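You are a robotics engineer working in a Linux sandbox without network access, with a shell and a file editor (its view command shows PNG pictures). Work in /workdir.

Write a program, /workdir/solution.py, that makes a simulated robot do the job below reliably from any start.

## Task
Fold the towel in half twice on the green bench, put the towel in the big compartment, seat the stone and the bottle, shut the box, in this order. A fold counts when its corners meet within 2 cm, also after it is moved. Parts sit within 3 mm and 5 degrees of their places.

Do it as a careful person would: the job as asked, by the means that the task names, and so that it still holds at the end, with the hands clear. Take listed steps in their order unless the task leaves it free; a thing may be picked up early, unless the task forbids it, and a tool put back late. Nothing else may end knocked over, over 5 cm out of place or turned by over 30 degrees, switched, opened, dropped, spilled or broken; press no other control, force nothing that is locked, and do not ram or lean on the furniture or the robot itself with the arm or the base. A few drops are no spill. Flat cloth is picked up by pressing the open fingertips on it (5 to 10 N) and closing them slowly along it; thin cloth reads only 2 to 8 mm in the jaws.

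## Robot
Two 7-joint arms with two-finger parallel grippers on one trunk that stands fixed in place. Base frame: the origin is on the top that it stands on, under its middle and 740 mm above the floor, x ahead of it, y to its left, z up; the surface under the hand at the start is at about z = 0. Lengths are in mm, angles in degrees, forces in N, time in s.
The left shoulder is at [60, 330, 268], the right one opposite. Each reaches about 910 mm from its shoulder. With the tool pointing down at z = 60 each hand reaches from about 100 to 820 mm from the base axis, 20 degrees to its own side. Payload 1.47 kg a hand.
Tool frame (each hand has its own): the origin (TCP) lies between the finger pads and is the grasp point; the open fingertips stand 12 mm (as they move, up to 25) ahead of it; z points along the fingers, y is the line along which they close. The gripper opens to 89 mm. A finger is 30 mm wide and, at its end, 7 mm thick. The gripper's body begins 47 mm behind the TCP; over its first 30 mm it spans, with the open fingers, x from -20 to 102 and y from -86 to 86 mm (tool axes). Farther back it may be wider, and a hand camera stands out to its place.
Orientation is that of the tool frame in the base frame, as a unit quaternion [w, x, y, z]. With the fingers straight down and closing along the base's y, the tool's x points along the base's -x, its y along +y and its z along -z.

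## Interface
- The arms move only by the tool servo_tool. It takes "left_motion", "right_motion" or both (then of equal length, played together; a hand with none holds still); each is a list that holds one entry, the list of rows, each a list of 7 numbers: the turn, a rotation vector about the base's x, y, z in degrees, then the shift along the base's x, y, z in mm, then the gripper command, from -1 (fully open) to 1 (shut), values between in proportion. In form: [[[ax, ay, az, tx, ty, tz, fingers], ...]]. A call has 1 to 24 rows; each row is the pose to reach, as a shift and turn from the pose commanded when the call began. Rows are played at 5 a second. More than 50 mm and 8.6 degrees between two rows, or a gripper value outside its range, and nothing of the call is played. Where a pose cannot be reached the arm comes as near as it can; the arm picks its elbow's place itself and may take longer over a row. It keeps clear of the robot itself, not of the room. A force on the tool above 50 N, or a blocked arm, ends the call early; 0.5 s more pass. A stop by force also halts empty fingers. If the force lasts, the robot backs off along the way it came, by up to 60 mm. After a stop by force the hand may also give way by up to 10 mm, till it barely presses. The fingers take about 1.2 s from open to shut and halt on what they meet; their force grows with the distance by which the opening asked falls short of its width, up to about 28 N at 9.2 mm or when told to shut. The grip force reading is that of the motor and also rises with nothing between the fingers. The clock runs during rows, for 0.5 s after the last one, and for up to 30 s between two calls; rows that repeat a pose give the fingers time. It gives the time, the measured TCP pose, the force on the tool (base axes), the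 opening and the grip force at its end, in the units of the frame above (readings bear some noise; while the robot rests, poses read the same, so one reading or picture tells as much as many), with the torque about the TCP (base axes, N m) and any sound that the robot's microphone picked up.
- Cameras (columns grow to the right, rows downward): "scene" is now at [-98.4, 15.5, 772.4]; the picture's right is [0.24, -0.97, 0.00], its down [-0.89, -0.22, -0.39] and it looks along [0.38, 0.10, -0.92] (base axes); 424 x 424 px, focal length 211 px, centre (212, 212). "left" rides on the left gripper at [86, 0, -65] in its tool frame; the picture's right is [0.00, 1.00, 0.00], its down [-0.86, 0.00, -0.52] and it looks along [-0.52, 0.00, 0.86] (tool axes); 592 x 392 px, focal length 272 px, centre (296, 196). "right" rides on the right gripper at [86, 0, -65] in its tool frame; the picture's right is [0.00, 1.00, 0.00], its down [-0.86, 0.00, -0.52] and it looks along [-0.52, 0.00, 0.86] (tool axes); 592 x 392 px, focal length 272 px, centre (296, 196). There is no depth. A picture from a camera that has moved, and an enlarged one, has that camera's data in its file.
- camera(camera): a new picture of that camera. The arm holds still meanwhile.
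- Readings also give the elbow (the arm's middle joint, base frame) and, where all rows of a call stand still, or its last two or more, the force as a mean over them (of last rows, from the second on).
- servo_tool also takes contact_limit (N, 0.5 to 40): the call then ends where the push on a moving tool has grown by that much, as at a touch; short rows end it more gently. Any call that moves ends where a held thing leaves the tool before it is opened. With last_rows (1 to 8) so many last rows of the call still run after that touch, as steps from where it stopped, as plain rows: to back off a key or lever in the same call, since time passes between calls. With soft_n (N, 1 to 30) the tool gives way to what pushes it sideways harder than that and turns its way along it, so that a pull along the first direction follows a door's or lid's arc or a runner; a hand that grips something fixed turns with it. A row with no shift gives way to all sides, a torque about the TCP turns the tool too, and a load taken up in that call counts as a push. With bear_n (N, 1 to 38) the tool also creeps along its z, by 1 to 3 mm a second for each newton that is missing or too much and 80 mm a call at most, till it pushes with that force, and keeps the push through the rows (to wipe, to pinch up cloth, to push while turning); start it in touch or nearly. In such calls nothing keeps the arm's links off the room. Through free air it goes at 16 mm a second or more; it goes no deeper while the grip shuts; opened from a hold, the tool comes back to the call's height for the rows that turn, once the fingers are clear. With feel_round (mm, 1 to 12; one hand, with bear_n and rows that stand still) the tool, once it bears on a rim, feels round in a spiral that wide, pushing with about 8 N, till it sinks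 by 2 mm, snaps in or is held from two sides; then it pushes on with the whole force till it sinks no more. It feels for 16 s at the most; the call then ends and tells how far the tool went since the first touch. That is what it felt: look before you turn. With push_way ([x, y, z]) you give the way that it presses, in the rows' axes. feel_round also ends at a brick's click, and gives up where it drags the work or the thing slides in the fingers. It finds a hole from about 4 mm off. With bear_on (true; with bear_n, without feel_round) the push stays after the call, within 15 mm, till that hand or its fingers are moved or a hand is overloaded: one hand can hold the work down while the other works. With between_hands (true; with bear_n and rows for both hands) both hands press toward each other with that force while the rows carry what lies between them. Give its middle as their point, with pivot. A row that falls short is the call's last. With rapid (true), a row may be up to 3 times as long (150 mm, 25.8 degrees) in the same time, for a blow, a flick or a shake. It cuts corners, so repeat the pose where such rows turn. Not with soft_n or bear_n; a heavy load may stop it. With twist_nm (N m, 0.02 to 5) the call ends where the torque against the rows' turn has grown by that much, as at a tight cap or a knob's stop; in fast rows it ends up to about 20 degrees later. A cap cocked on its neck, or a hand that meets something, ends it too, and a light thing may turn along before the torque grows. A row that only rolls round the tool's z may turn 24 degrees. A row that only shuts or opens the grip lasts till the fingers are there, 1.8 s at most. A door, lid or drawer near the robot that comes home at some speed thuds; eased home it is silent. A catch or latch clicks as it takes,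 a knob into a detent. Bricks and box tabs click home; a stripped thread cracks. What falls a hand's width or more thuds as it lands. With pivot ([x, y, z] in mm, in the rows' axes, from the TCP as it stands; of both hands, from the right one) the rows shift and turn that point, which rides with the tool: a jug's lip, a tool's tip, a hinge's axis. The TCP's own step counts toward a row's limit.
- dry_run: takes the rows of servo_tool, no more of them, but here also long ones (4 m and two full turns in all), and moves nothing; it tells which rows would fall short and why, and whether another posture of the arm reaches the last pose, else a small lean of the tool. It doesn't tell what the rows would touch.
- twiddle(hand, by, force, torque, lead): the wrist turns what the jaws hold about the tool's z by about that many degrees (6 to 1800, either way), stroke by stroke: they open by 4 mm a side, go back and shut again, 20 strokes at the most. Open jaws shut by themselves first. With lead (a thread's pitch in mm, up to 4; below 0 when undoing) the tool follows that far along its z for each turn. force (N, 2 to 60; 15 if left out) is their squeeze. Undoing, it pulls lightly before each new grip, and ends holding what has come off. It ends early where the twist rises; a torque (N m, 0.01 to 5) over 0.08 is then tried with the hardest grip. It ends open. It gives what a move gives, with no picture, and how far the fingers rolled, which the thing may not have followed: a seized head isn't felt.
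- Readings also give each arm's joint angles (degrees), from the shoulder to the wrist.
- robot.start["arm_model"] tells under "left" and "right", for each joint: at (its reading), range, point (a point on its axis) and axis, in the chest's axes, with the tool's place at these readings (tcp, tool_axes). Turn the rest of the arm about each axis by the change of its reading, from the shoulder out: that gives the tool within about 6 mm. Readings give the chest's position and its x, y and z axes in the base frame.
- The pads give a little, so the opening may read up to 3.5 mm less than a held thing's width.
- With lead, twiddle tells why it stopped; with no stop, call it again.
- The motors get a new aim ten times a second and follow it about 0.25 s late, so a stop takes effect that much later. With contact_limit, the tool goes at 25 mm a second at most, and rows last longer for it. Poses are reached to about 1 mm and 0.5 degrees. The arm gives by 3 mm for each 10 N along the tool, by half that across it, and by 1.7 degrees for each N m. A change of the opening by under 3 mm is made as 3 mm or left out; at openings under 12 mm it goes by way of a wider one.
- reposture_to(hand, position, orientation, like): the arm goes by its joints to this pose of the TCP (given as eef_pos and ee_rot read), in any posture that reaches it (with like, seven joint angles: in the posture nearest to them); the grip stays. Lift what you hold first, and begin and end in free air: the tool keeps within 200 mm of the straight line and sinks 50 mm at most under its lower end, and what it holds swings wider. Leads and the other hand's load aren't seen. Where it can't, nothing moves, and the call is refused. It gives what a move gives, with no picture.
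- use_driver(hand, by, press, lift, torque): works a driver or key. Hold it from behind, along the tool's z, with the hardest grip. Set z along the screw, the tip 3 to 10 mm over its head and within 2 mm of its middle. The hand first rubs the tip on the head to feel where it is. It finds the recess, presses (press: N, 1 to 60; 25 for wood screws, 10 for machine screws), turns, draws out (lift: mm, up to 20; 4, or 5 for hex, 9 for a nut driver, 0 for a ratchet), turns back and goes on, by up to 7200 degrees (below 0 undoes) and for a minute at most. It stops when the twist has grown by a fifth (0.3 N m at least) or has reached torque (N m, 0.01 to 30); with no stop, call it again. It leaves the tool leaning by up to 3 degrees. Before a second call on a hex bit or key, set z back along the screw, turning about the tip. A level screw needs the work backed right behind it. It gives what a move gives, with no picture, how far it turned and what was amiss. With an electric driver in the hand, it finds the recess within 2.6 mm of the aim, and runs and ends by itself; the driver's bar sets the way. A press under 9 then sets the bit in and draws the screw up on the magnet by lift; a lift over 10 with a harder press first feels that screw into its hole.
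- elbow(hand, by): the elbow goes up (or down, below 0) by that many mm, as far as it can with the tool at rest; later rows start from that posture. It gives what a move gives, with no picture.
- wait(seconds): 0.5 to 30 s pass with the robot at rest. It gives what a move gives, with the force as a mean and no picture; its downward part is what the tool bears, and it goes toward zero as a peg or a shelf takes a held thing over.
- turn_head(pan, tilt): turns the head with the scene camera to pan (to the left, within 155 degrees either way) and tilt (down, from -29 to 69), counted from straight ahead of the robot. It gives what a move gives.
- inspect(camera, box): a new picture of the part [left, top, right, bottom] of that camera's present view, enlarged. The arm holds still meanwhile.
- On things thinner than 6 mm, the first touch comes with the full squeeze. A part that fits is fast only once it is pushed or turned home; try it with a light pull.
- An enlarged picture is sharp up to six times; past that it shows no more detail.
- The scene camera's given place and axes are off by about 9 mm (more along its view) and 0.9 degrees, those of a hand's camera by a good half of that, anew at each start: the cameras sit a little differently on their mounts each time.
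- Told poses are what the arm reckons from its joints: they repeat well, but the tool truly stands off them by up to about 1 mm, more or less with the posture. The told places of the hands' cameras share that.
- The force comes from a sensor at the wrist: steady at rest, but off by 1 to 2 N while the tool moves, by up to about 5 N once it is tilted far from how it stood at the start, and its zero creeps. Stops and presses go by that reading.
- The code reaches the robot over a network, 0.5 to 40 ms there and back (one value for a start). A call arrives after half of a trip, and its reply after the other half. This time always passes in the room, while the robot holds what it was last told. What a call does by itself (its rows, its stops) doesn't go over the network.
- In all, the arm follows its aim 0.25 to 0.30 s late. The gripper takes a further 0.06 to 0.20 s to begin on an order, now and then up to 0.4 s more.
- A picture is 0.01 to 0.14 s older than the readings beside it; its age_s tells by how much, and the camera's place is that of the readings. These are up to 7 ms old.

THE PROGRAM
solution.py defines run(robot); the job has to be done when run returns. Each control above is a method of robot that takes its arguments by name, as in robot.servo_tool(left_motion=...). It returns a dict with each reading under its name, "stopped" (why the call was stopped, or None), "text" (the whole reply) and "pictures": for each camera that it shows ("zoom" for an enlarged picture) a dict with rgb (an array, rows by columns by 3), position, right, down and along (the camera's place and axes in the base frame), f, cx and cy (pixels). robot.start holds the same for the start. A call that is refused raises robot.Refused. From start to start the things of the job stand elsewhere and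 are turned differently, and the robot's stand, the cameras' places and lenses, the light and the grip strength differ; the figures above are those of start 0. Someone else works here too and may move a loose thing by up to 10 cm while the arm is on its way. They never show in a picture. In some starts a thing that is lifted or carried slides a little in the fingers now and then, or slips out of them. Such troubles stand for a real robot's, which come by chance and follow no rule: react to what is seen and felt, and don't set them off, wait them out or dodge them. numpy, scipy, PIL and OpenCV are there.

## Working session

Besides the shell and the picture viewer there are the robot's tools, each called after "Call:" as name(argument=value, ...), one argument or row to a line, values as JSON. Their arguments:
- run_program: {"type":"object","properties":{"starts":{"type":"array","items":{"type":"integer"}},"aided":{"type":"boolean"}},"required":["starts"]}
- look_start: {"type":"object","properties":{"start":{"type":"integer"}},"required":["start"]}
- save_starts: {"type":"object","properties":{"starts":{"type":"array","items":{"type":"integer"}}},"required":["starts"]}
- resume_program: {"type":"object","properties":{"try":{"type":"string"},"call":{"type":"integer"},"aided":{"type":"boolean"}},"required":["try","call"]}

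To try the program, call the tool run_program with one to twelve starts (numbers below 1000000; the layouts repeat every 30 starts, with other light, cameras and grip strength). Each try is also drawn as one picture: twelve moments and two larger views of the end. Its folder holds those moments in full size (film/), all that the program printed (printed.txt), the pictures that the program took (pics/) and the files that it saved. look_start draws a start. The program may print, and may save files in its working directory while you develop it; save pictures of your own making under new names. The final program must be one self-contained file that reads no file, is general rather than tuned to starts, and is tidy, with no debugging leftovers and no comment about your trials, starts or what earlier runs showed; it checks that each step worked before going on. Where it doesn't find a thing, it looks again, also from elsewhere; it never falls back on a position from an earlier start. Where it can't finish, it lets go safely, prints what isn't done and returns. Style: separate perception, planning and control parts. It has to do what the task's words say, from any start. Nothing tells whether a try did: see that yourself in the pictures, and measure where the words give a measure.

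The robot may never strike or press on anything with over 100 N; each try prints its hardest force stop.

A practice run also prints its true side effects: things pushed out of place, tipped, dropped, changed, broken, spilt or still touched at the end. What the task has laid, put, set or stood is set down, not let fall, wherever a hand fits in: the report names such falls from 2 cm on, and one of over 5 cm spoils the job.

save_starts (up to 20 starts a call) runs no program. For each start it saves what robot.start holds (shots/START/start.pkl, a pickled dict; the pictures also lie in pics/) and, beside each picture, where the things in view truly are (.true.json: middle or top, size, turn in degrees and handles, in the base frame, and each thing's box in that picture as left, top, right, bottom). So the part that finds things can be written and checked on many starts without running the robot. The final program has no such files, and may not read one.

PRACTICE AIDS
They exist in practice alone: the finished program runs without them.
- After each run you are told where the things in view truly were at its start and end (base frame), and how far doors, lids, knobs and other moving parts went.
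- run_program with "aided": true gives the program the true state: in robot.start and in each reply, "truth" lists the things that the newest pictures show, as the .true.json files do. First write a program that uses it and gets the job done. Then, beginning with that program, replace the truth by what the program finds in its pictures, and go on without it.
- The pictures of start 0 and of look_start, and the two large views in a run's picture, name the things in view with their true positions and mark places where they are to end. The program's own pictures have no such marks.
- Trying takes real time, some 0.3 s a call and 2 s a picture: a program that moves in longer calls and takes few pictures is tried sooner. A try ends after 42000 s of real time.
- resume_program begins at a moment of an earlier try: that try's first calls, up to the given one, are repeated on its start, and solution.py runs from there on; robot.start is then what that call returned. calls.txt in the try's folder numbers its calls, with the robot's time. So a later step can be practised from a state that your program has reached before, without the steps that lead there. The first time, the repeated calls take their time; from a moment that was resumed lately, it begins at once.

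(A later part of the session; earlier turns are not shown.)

Call:
resume_program(
  try="137_start5",
  call=59,
  aided=true,
)

```text
start 5: the program ran to its end; ended at 118 s after 24 calls; force stops 0; side effects: none; picture: runs/138_start5/film.png
truly, at the start (base frame, mm): towel middle [252.0, 42.0, 18.0], its own corners [[270.0, 50.0, 1.0], [282.0, 113.0, 26.0], [289.0, 98.0, 42.0], [212.0, -70.0, 1.0]], 26% lying open; green bench top [150.0, 38.0, 0.0], turned 96.0 degrees; big compartment top [295.0, 355.0, 6.0], turned -2.0 degrees; cleaning kit box middle [296.0, 386.0, 31.0], turned -2.0 degrees; oilstone middle [411.0, -6.0, 13.0], turned 30.0 degrees; dropper bottle middle [412.0, -352.0, 23.0], turned 126.0 degrees; kit box lid middle [335.0, -181.0, 20.0], turned 96.0 degrees
truly, at the end (base frame, mm): towel middle [252.0, 42.0, 18.0], its own corners [[270.0, 50.0, 1.0], [281.0, 114.0, 26.0], [289.0, 97.0, 42.0], [214.0, -69.0, 1.0]], 26% lying open; green bench top [150.0, 38.0, 0.0], turned 96.0 degrees; big compartment top [295.0, 355.0, 6.0], turned -2.0 degrees; cleaning kit box middle [296.0, 386.0, 31.0], turned -2.0 degrees; oilstone middle [411.0, -6.0, 13.0], turned 30.0 degrees; dropper bottle middle [412.0, -352.0, 23.0], turned 126.0 degrees; kit box lid middle [272.0, -200.0, 20.0], turned 97.0 degrees
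[13.8 28.3 55.6]
```

View /workdir/runs/138_start5/strip.png

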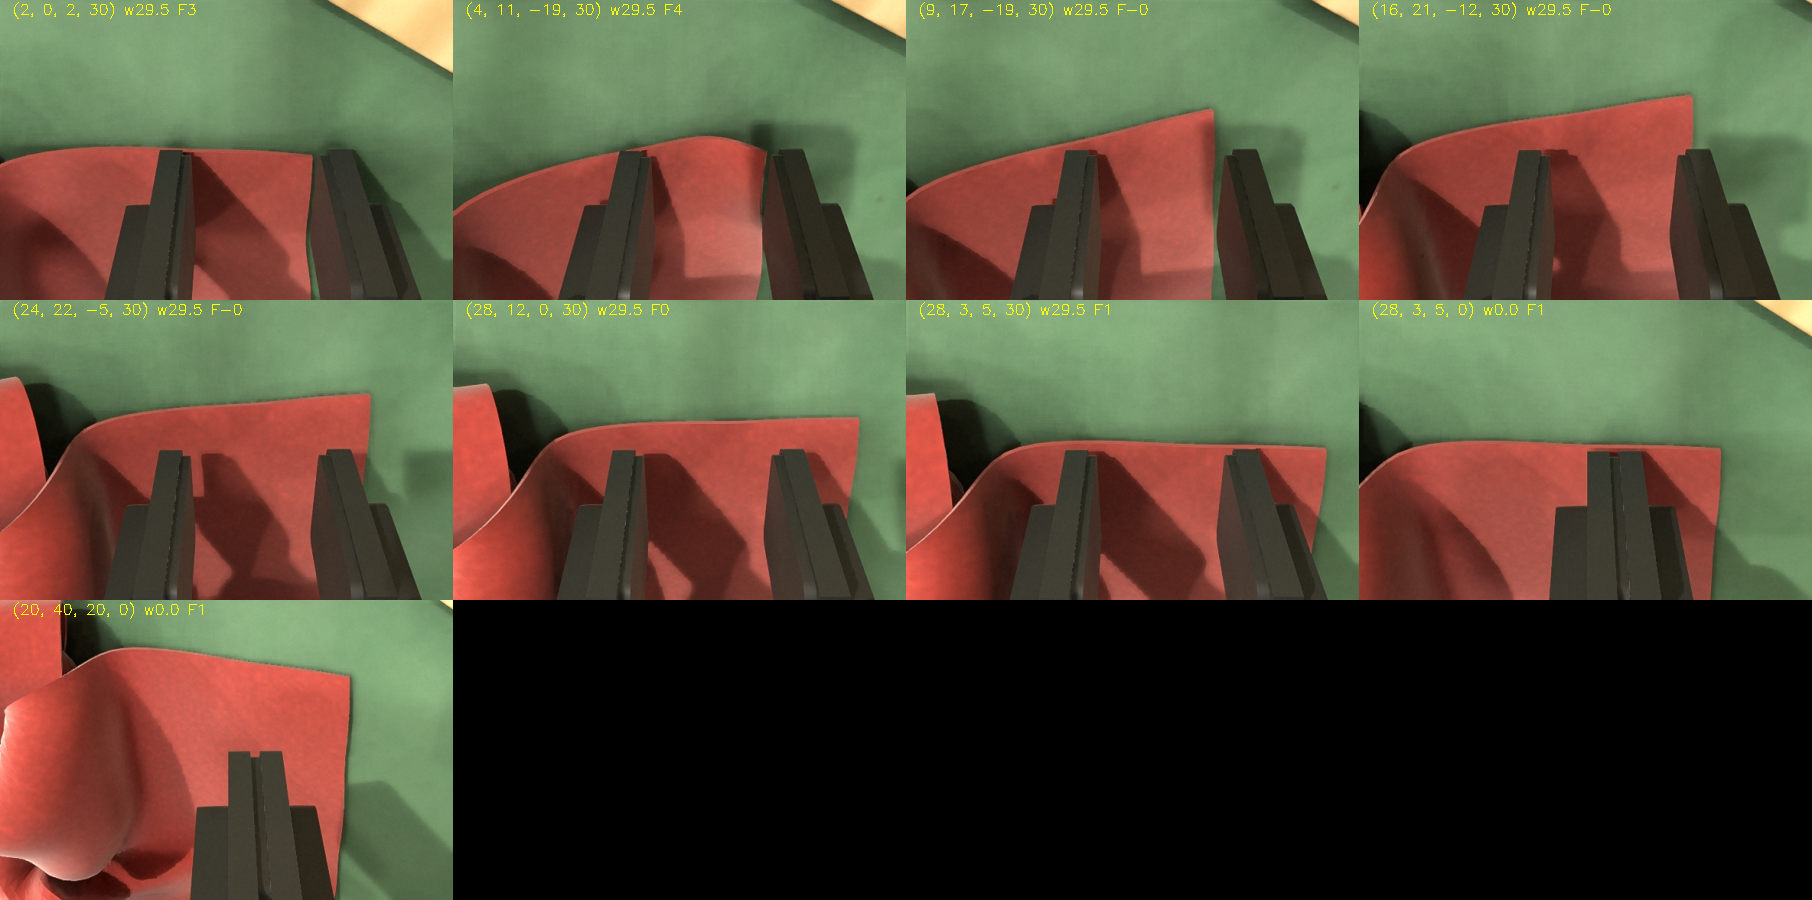

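```bash
cd /workdir && cat > dev/e47.py <<'E'
def K(d, a, h): return (a, h, round(float(np.degrees(np.arctan2(1.1 - h, d + 7 - a)))), round(float(np.hypot(h - 1.1, d + 7 - a) - 7)))
def run(robot):
    try:
        place, _ = restore(robot, '113_start5/s052.pkl'); arms = place.arms; f = Folder(place, Packer(place))
        side = -1; edge = np.array([201.3, -60, 37.8]); f.stance = (Jaw('left', side),); f.state = pin(placed(edge, 30), 45, 0, 70)
        for d, path in ((50, [[(2, 0), (4, 11)], [(11, 18)], [(20, 18)], [(26, 6)]]), (40, [[(2, 0), (4, 11)], [(11, 15)], [(18, 13)], [(24, 4)]]), (32, [[(2, 0), (4, 11)], [(10, 12)], [(16, 9)], [(20, 3)]])):
            e = page(place, f, placed(edge, 0, 2), d, [[K(d, *k) for k in part] for part in path], str(d)); f._play([rear(e, -12, 10, 0, 60)] * 3, [60] * 3)
    except Exception: print(traceback.format_exc()[-400:])
E
python3 dev/build.py dev/tail.py dev/res.py dev/e42.py dev/e44.py dev/e45.py dev/e46.py dev/e47.py && python3 dev/chk.py
```

```text
(no output)
```

Call:
resume_program(
  try="137_start5",
  call=59,
  aided=true,
)

```text
start 5: the program ran to its end; ended at 126 s after 34 calls; force stops 0; side effects: none; picture: runs/139_start5/film.png
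truly, at the start (base frame, mm): towel middle [252.0, 42.0, 18.0], its own corners [[270.0, 50.0, 1.0], [282.0, 113.0, 26.0], [289.0, 98.0, 42.0], [212.0, -70.0, 1.0]], 26% lying open; green bench top [150.0, 38.0, 0.0], turned 96.0 degrees; big compartment top [295.0, 355.0, 6.0], turned -2.0 degrees; cleaning kit box middle [296.0, 386.0, 31.0], turned -2.0 degrees; oilstone middle [411.0, -6.0, 13.0], turned 30.0 degrees; dropper bottle middle [412.0, -352.0, 23.0], turned 126.0 degrees; kit box lid middle [335.0, -181.0, 20.0], turned 96.0 degrees
truly, at the end (base frame, mm): towel middle [249.0, 40.0, 18.0], its own corners [[270.0, 50.0, 1.0], [281.0, 114.0, 27.0], [282.0, 81.0, 48.0], [199.0, -76.0, 1.0]], 28% lying open; green bench top [150.0, 38.0, 0.0], turned 96.0 degrees; big compartment top [295.0, 355.0, 6.0], turned -2.0 degrees; cleaning kit box middle [296.0, 386.0, 31.0], turned -2.0 degrees; oilstone middle [411.0, -6.0, 13.0], turned 30.0 degrees; dropper bottle middle [412.0, -352.0, 23.0], turned 126.0 degrees; kit box lid middle [272.0, -200.0, 20.0], turned 97.0 degrees
, -12, 10, 0, 60)] * 3, [60] * 3)
  File "solution.py", line 2749, in page
    edge = placed(edge, f._see(hand).edge_ahead(edge, 12.)); front = placed(edge, d)
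                        ~~~~~~~~~~~~~~~~~~~~~~~^^^^^^^^^^^
  File "solution.py", line 785, in edge_ahead
    raise Trouble("an edge of the towel is not where it should be")
<run_path>.Trouble: an edge of the towel is not where it should be
```

View /workdir/runs/139_start5/strip.png

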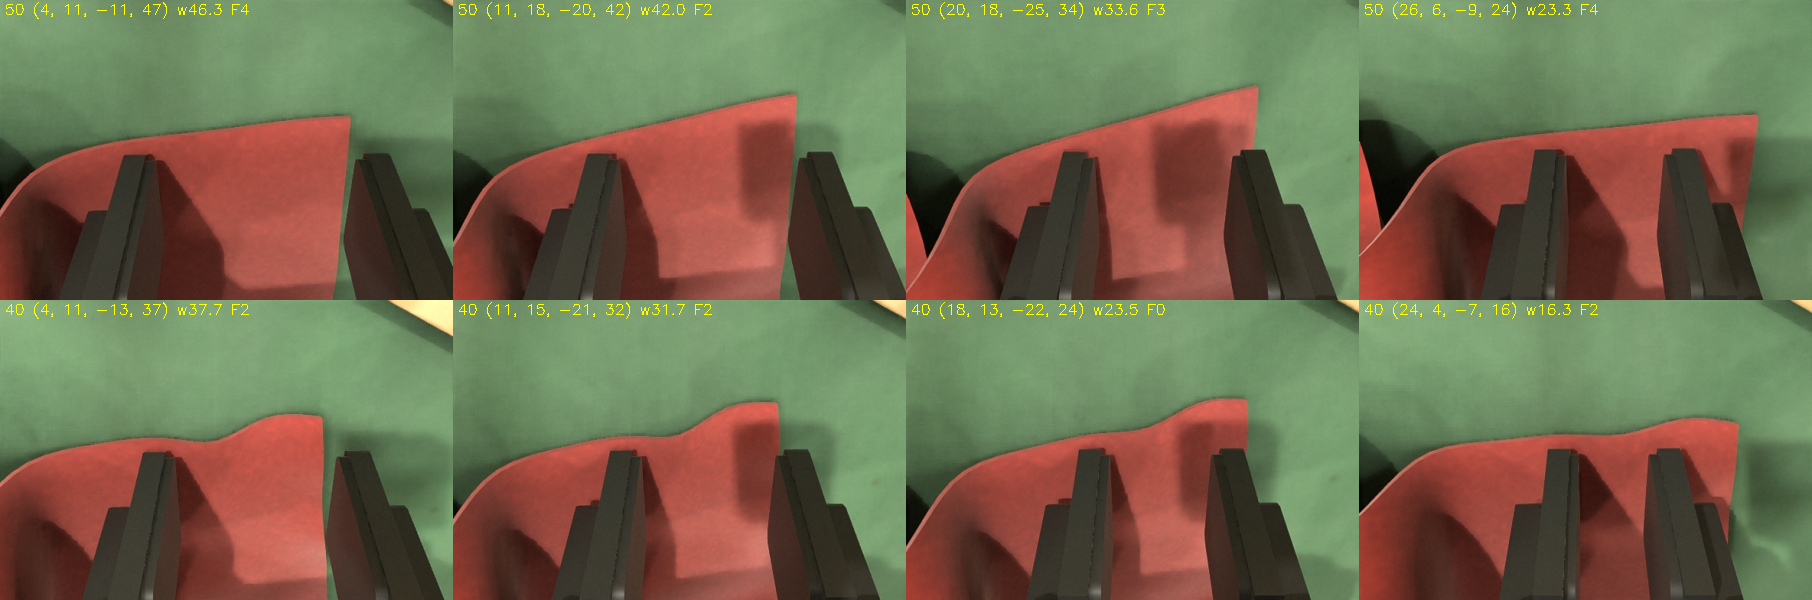

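```bash
cd /workdir && ls dev src && wc -l src/* && cat dev/res.py dev/e42.py dev/e44.py dev/e45.py dev/e46.py dev/e47.py
```

```text
dev:
__pycache__
air0.py
all.py
bite.py
bite2.py
build.py
calib.py
calib2.py
calib3.py
calib4.py
cat.py
chk.py
cloth.py
colors.py
course9.pkl
cu.py
data
e1.py
e10.py
e11.py
e12.py
e2.py
e20.py
e21.py
e22.py
e23.py
e24.py
e3.py
e30.py
e31.py
e32.py
e33.py
e34.py
e35.py
e36.py
e37.py
e38.py
e39.py
e4.py
e40.py
e41.py
e42.py
e43.py
e44.py
e45.py
e46.py
e47.py
e5.py
e6.py
e7.py
e8.py
e9.py
ed.py
edge1.py
fake.py
feas.py
fl.py
heap.py
hk.py
iklog.pkl
iktest.py
kn.py
last.sh
lg.sh
lib.py
logs.sh
m.png
m1.png
m2.png
maps.png
maps.py
maps2.py
mont.py
off.py
p1.py
p2.py
queue.json
res.py
rigid.py
sc1.py
seen.py
sh.py
show.py
side.py
space.py
st1.py
st2.py
st3.py
stow.py
survey.py
survey0.png
survey1.png
sv.py
t1.py
t2.py
t3.py
t4.py
t5.py
t6.py
tail.py
towels.png
truth.py
tw0.py
tw1.py
tw2.py
views.py
x1.py
x2.py
xl2.py
xlib.py

src:
a_head.py
b_view.py
c_edges.py
d_towel.py
e_arm.py
f_route.py
g_parts.py
g_strokes.py
h_control.py
i_parts.py
j_folder.py
   250 src/a_head.py
   103 src/b_view.py
   285 src/c_edges.py
   161 src/d_towel.py
   142 src/e_arm.py
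    99 src/f_route.py
   142 src/g_parts.py
   542 src/g_strokes.py
   370 src/h_control.py
   191 src/i_parts.py
   305 src/j_folder.py
  2590 total
import os, json, fcntl
def pop_variant():
    with open('/workdir/dev/queue.json', 'r+') as f:
        fcntl.flock(f, fcntl.LOCK_EX); q = json.load(f); v = q.pop(0); f.seek(0); f.truncate(); json.dump(q, f)
    return v
def restore(robot, path):
    d = pickle.load(open('/workdir/runs/' + path, 'rb'))
    place = _S['place'] = Workplace(Spy(robot))
    place.bench, place.wall = Rect(**d['bench']), d['wall']
    place.things = {n: Thing(n, Pose(**p)) for n, p in d['things'].items()}
    place.eyes.mounts = d['mounts']
    for t in robot.start.get('truth') or []: _S['truth'][t['name']] = t
    return place, d.get('stroke') and (Stroke(**{k: v for k, v in d['stroke'][0].items() if k in Stroke.__dataclass_fields__}), d['stroke'][1])
def keep(place, stroke=None, station=None):
    pickle.dump(dict(bench=vars(place.bench), wall=place.wall, things={n: vars(t.pose) for n, t in place.things.items()}, mounts=place.eyes.mounts, stroke=stroke and (vars(stroke), station)), open(f"s{_S['calls']:03d}.pkl", 'wb'))
def KK(): return np.array(_S['truth']['towel']['own_corners'], float)
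def tw(tag, frame=None, out=print):
    t = _S['truth'].get('towel'); K = KK(); D = norm(K[:, None] - K)
    L = K if frame is None else np.c_[Rect(frame[:2], frame[2], (0, 0)).inward(K), K[:, 2]]
    out(tag, 'top', int(t['top_z']), str(L.round().astype(int).tolist()).replace(' ', ''), *np.sort(D[np.triu_indices(4, 1)]).round().astype(int)[[1, 5]])
FILM = []
def snap(place, hand, box=None, tag=''):
    r = place.arms.robot
    out = r.inspect(camera=hand, box=box) if box else r.camera(camera=hand)
    im = np.ascontiguousarray(list(out['pictures'].values())[0]['rgb']).astype(np.uint8)
    im = cv2.resize(im, (int(im.shape[1] * 300 / im.shape[0]), 300), interpolation=cv2.INTER_AREA)
    cv2.putText(im, tag, (4, 14), 0, 0.5, (255, 255, 0)); FILM.append(im)
    ims = FILM + [np.zeros_like(FILM[0])] * (-len(FILM) % 4 * (len(FILM) > 4)); w = max(i.shape[1] for i in ims)
    ims = [np.pad(i, ((0, 0), (0, w - i.shape[1]), (0, 0))) for i in ims]
    cv2.imwrite('strip.png', np.vstack([np.hstack(ims[i:i + 4]) for i in range(0, len(ims), 4)])[..., ::-1])
def knife(frame, tilt, opening, lift=0.):
    t = np.radians(tilt); return np.r_[placed(frame, opening / 2 * np.cos(t)), lift + 1.5 + (7 + opening / 2) * np.sin(t), tilt]
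def scene_at(place, p, r=170, tag=''):
    v = place.eyes.last.get('scene') or place.eyes.look('scene'); p = at_height(p, 10.) if len(p) == 2 else np.asarray(p, float); c = v.project(p); h = r / v.pixel_size(p)
    c = np.clip(c, 1.5 * h, 424 - 1.5 * h); snap(place, 'scene', [int(c[0] - 1.5 * h), int(c[1] - h), int(c[0] + 1.5 * h), int(c[1] + h)], tag)
def jplay(place, jaw, states, opening, step=10., settle=1, **kw):
    arms = place.arms; path = []; last = arms.aim[jaw.hand]
    for s in states: g = jaw.pose(s, max(opening, 3.)); path += straight(last, g, step); last = g
    q = follow(jaw.hand, arms.joints(jaw.hand), path); m = min(room_gap(jaw.hand, q, place.room.walls).min(), 3 * joint_slack(q).min()); g = arms_gap({jaw.hand: q, other(jaw.hand): arms.joints(other(jaw.hand))}).min()
    if m < 8 or g < 0: raise Trouble(f'unsafe {m:.0f} {g:.0f}')
    return arms.play({jaw.hand: path + [last] * settle}, {jaw.hand: opening}, lenient=True, **kw)
def jshut(place, jaw, frame, tilt, opening, lift=0.):
    ws = np.r_[np.linspace(opening, 0, 7)[1:], 0, 0, 0]; place.arms.play({jaw.hand: [jaw.pose(knife(frame, tilt, max(w, 2), lift), max(w, 3)) for w in ws]}, {jaw.hand: ws}, lenient=True)
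def run(robot):
    try:
        place, _ = restore(robot, '113_start5/s165.pkl'); arms = place.arms; f = Folder(place, Packer(place))
        T = place.towel = Towel([place.look_at(np.array([340., 20, 0]), 500.)], place.bench)
        e = np.array([463., 0, 180]); e = placed(e, T.edge_ahead(e, 20.)); A, B = Jaw('right', 1, 10.), Jaw('left', -1); bite = np.r_[placed(e, 15.), 0, 0][None]
        course = Course(spreading(0., 1), (A,), e, [bite], [], 0.); f._take_hold(course, plan_approach(course, place.room.without(*SEATS)))
        f._glide([bite + [0, 0, 0, 50, 0]], 10.); scene_at(place, e[:2] + [0, 40], 130); print(_S['calls'])
        TILT, W, D = 50., 34., 22.; c = np.r_[KK()[1, :2], 180]; g = placed(e, 0, -70.)
        arms.grip({'left': W}); place.go('left', upright_posture('left', B.pose(knife(placed(g, -30, -90), TILT, W, 70), W)))
        jplay(place, B, [knife(placed(g, -30), TILT, W)], W, 20.); snap(place, 'left')
        jplay(place, B, [knife(placed(g, D), TILT, W)], W); snap(place, 'left'); scene_at(place, e[:2] + [0, 60], 130); print(_S['calls'])
        jplay(place, B, [knife(placed(c, D, 55), TILT, W)], W); snap(place, 'left'); tw('..', c)
        jplay(place, B, [knife(placed(c, D, 14), TILT, W)], W); snap(place, 'left'); scene_at(place, e[:2] + [0, 60], 130); tw('..', c)
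        jshut(place, B, placed(c, D, 14), TILT, W); snap(place, 'left'); print(arms.width('left'), arms.pose('left').inward(KK()[1]), _S['calls'], e, c)
    except Exception: print(traceback.format_exc()[-400:])
def pin(front, w, t, z=0.):
    r = np.radians(t); return np.r_[placed(front, 7 - (7 + w / 2) * np.cos(r)), z + max(1.1 - (7 + w / 2) * np.sin(r), (7 + w / 2) * np.sin(r)), t][None]
def page(place, f, edge, d, keys, tag=''):
    arms = place.arms; hand = f.hands[0]; w0 = d + 7.; t0 = 1.3
    f._glide([pin(placed(edge, d), w0, t0, 40)], 20.); f._play([f.state] * 2, [w0] * 2); f._glide([pin(placed(edge, d), w0, t0, 9)], 10., settle=1)
    edge = placed(edge, f._see(hand).edge_ahead(edge, 12.)); front = placed(edge, d)
    f._glide([pin(front, w0, t0, -3)], 4., contact_limit=4.); f._play([pin(front, w0, t0, 0)] * 4, bear_n=6.)
    last = (w0, t0)
    for key in keys:
        z = (arms.pose(hand).point - f.stance[0].pose(pin(front, *last)[0], max(last[0], 3)).point)[2]
        n = int(max(abs(key[0] - last[0]) / 3.2, abs(key[1] - last[1]) / 3., 1)); rows = [*np.linspace(last, key, n + 1)[1:], key, key]; last = key
        f._play([pin(front, w, t, z) for w, t in rows], [w for w, t in rows], bear_n=6.)
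        snap(place, hand, [191, 170, 401, 310], f'{tag} {key} w{arms.width(hand):.0f} z{z:.1f} F{arms.force(hand)[2]:.0f}')
    return front
def run(robot):
    try:
        place, _ = restore(robot, '113_start5/s165.pkl'); arms = place.arms; f = Folder(place, Packer(place))
        edge = np.array([463., 100, 180]); f.stance = (Jaw('left', -1),); f.state = pin(placed(edge, 38), 45, 0, 70)
        place.rest('right'); place.go('left', upright_posture('left', f.stance[0].pose(f.state[0]))); print(_S['calls'])
        for d, keys in ((38, [(33, 1.5), (33, -12), (33, -28), (22, -28)]), (28, [(24, 2), (24, -12), (24, -28), (18, -28)])):
            front = page(place, f, edge, d, keys); f._play([pin(front, 50, -28, 3)] * 2, [50] * 2)
    except Exception: print(traceback.format_exc()[-400:])
def corner_frames(place, near, off=15.):
    T = place.towel = Towel([place.look_at(at_height(near, 0.), 330.)], place.bench); c = min(T.corners, key=lambda c: norm(c.point - near))
    return {side: placed(np.r_[c.point, c.inward + 45 * side], 0, -side * off) for side in (1, -1)}
def stand(place, f, edge, side, tilts=(-30, 20)):
    best = []
    for h in HANDS:
        j = Jaw(h, side); S = np.array([pin(placed(edge, 30), 40, t, z)[0] for t, z in ((0, 70), (tilts[0], 0), (tilts[1], 0))]); best.append((arm_margin(h, upright_posture(h, j.pose(S)), place.room.without('towel'), 40.).min(), h))
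    h = max(best)[1]; f.stance = (Jaw(h, side),); f.state = pin(placed(edge, 30), 45, 0, 70); print(best)
    place.rest(other(h)); place.go(h, upright_posture(h, f.stance[0].pose(f.state[0])))
def run(robot):
    try:
        place, _ = restore(robot, '113_start5/s052.pkl'); arms = place.arms; f = Folder(place, Packer(place))
        side = -1; edge = corner_frames(place, np.array([212., -70]))[side]; stand(place, f, edge, side); print(_S['calls'], edge)
        for d, keys in ((21, [(19, 2), (19, -15), (19, -30), (13, -30)]), (28, [(26, 2), (26, -15), (26, -30), (18, -30)]), (38, [(36, 2), (36, -15), (36, -30), (24, -30)])):
            front = page(place, f, placed(edge, 0, -side * 3), d, keys); f._play([pin(front, 50, -28, 3)] * 2, [50] * 2)
    except Exception: print(traceback.format_exc()[-400:])
def rear(edge, a, h, t, w):
    r = np.radians(t); return np.r_[placed(edge, a + w / 2 * np.cos(r)), h + w / 2 * np.sin(r), t][None]
BOX = [176, 160, 416, 320]
def page(place, f, edge, d, parts, tag=''):
    arms = place.arms; hand = f.hands[0]; w0 = d + 7.; t0 = 1.3
    f._glide([pin(placed(edge, d), w0, t0, 40)], 20.); f._play([f.state] * 2, [w0] * 2); f._glide([pin(placed(edge, d), w0, t0, 9)], 10., settle=1)
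    edge = placed(edge, f._see(hand).edge_ahead(edge, 12.)); front = placed(edge, d)
    f._glide([pin(front, w0, t0, -3)], 4., contact_limit=3.); f._play([pin(front, w0, t0, 0)] * 4, bear_n=3.)
    last = np.array((-7, 0, t0, w0)); z = (arms.pose(hand).point - f.stance[0].pose(rear(edge, *last)[0], w0).point)[2]
    for part in parts:
        rows = []
        for key in part:
            n = int(max(np.abs((key - last) / [3., 2.5, 3., 3.2]).max(), 1)); rows += [*np.linspace(last, key, n + 1)[1:]]; last = np.array(key)
        rows += [last]; f._play([rear(edge, a, h + z, t, w) for a, h, t, w in rows], [r[3] for r in rows])
        snap(place, hand, BOX, f'{tag} {key} w{arms.width(hand):.1f} F{arms.force(hand)[2]:.0f}')
    return edge
def run(robot):
    try:
        place, _ = restore(robot, '113_start5/s052.pkl'); arms = place.arms; f = Folder(place, Packer(place))
        side = -1; edge = np.array([201.3, -60, 37.8]); f.stance = (Jaw('left', side),); f.state = pin(placed(edge, 30), 45, 0, 70)
        page(place, f, placed(edge, 0, -2), 32, [[(2, 0, 2, 30)], [(4, 11, -19, 30)], [(9, 17, -19, 30)], [(16, 21, -12, 30)], [(24, 22, -5, 30)], [(28, 12, 0, 30)], [(28, 3, 5, 30)], [(28, 3, 5, 0), (28, 3, 5, 0), (28, 3, 5, 0)], [(20, 40, 20, 0)]])
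        print(arms.pose('left').inward(KK()[3]))
    except Exception: print(traceback.format_exc()[-400:])
def K(d, a, h): return (a, h, round(float(np.degrees(np.arctan2(1.1 - h, d + 7 - a)))), round(float(np.hypot(h - 1.1, d + 7 - a) - 7)))
def run(robot):
    try:
        place, _ = restore(robot, '113_start5/s052.pkl'); arms = place.arms; f = Folder(place, Packer(place))
        side = -1; edge = np.array([201.3, -60, 37.8]); f.stance = (Jaw('left', side),); f.state = pin(placed(edge, 30), 45, 0, 70)
        for d, path in ((50, [[(2, 0), (4, 11)], [(11, 18)], [(20, 18)], [(26, 6)]]), (40, [[(2, 0), (4, 11)], [(11, 15)], [(18, 13)], [(24, 4)]]), (32, [[(2, 0), (4, 11)], [(10, 12)], [(16, 9)], [(20, 3)]])):
            e = page(place, f, placed(edge, 0, 2), d, [[K(d, *k) for k in part] for part in path], str(d)); f._play([rear(e, -12, 10, 0, 60)] * 3, [60] * 3)
    except Exception: print(traceback.format_exc()[-400:])
```

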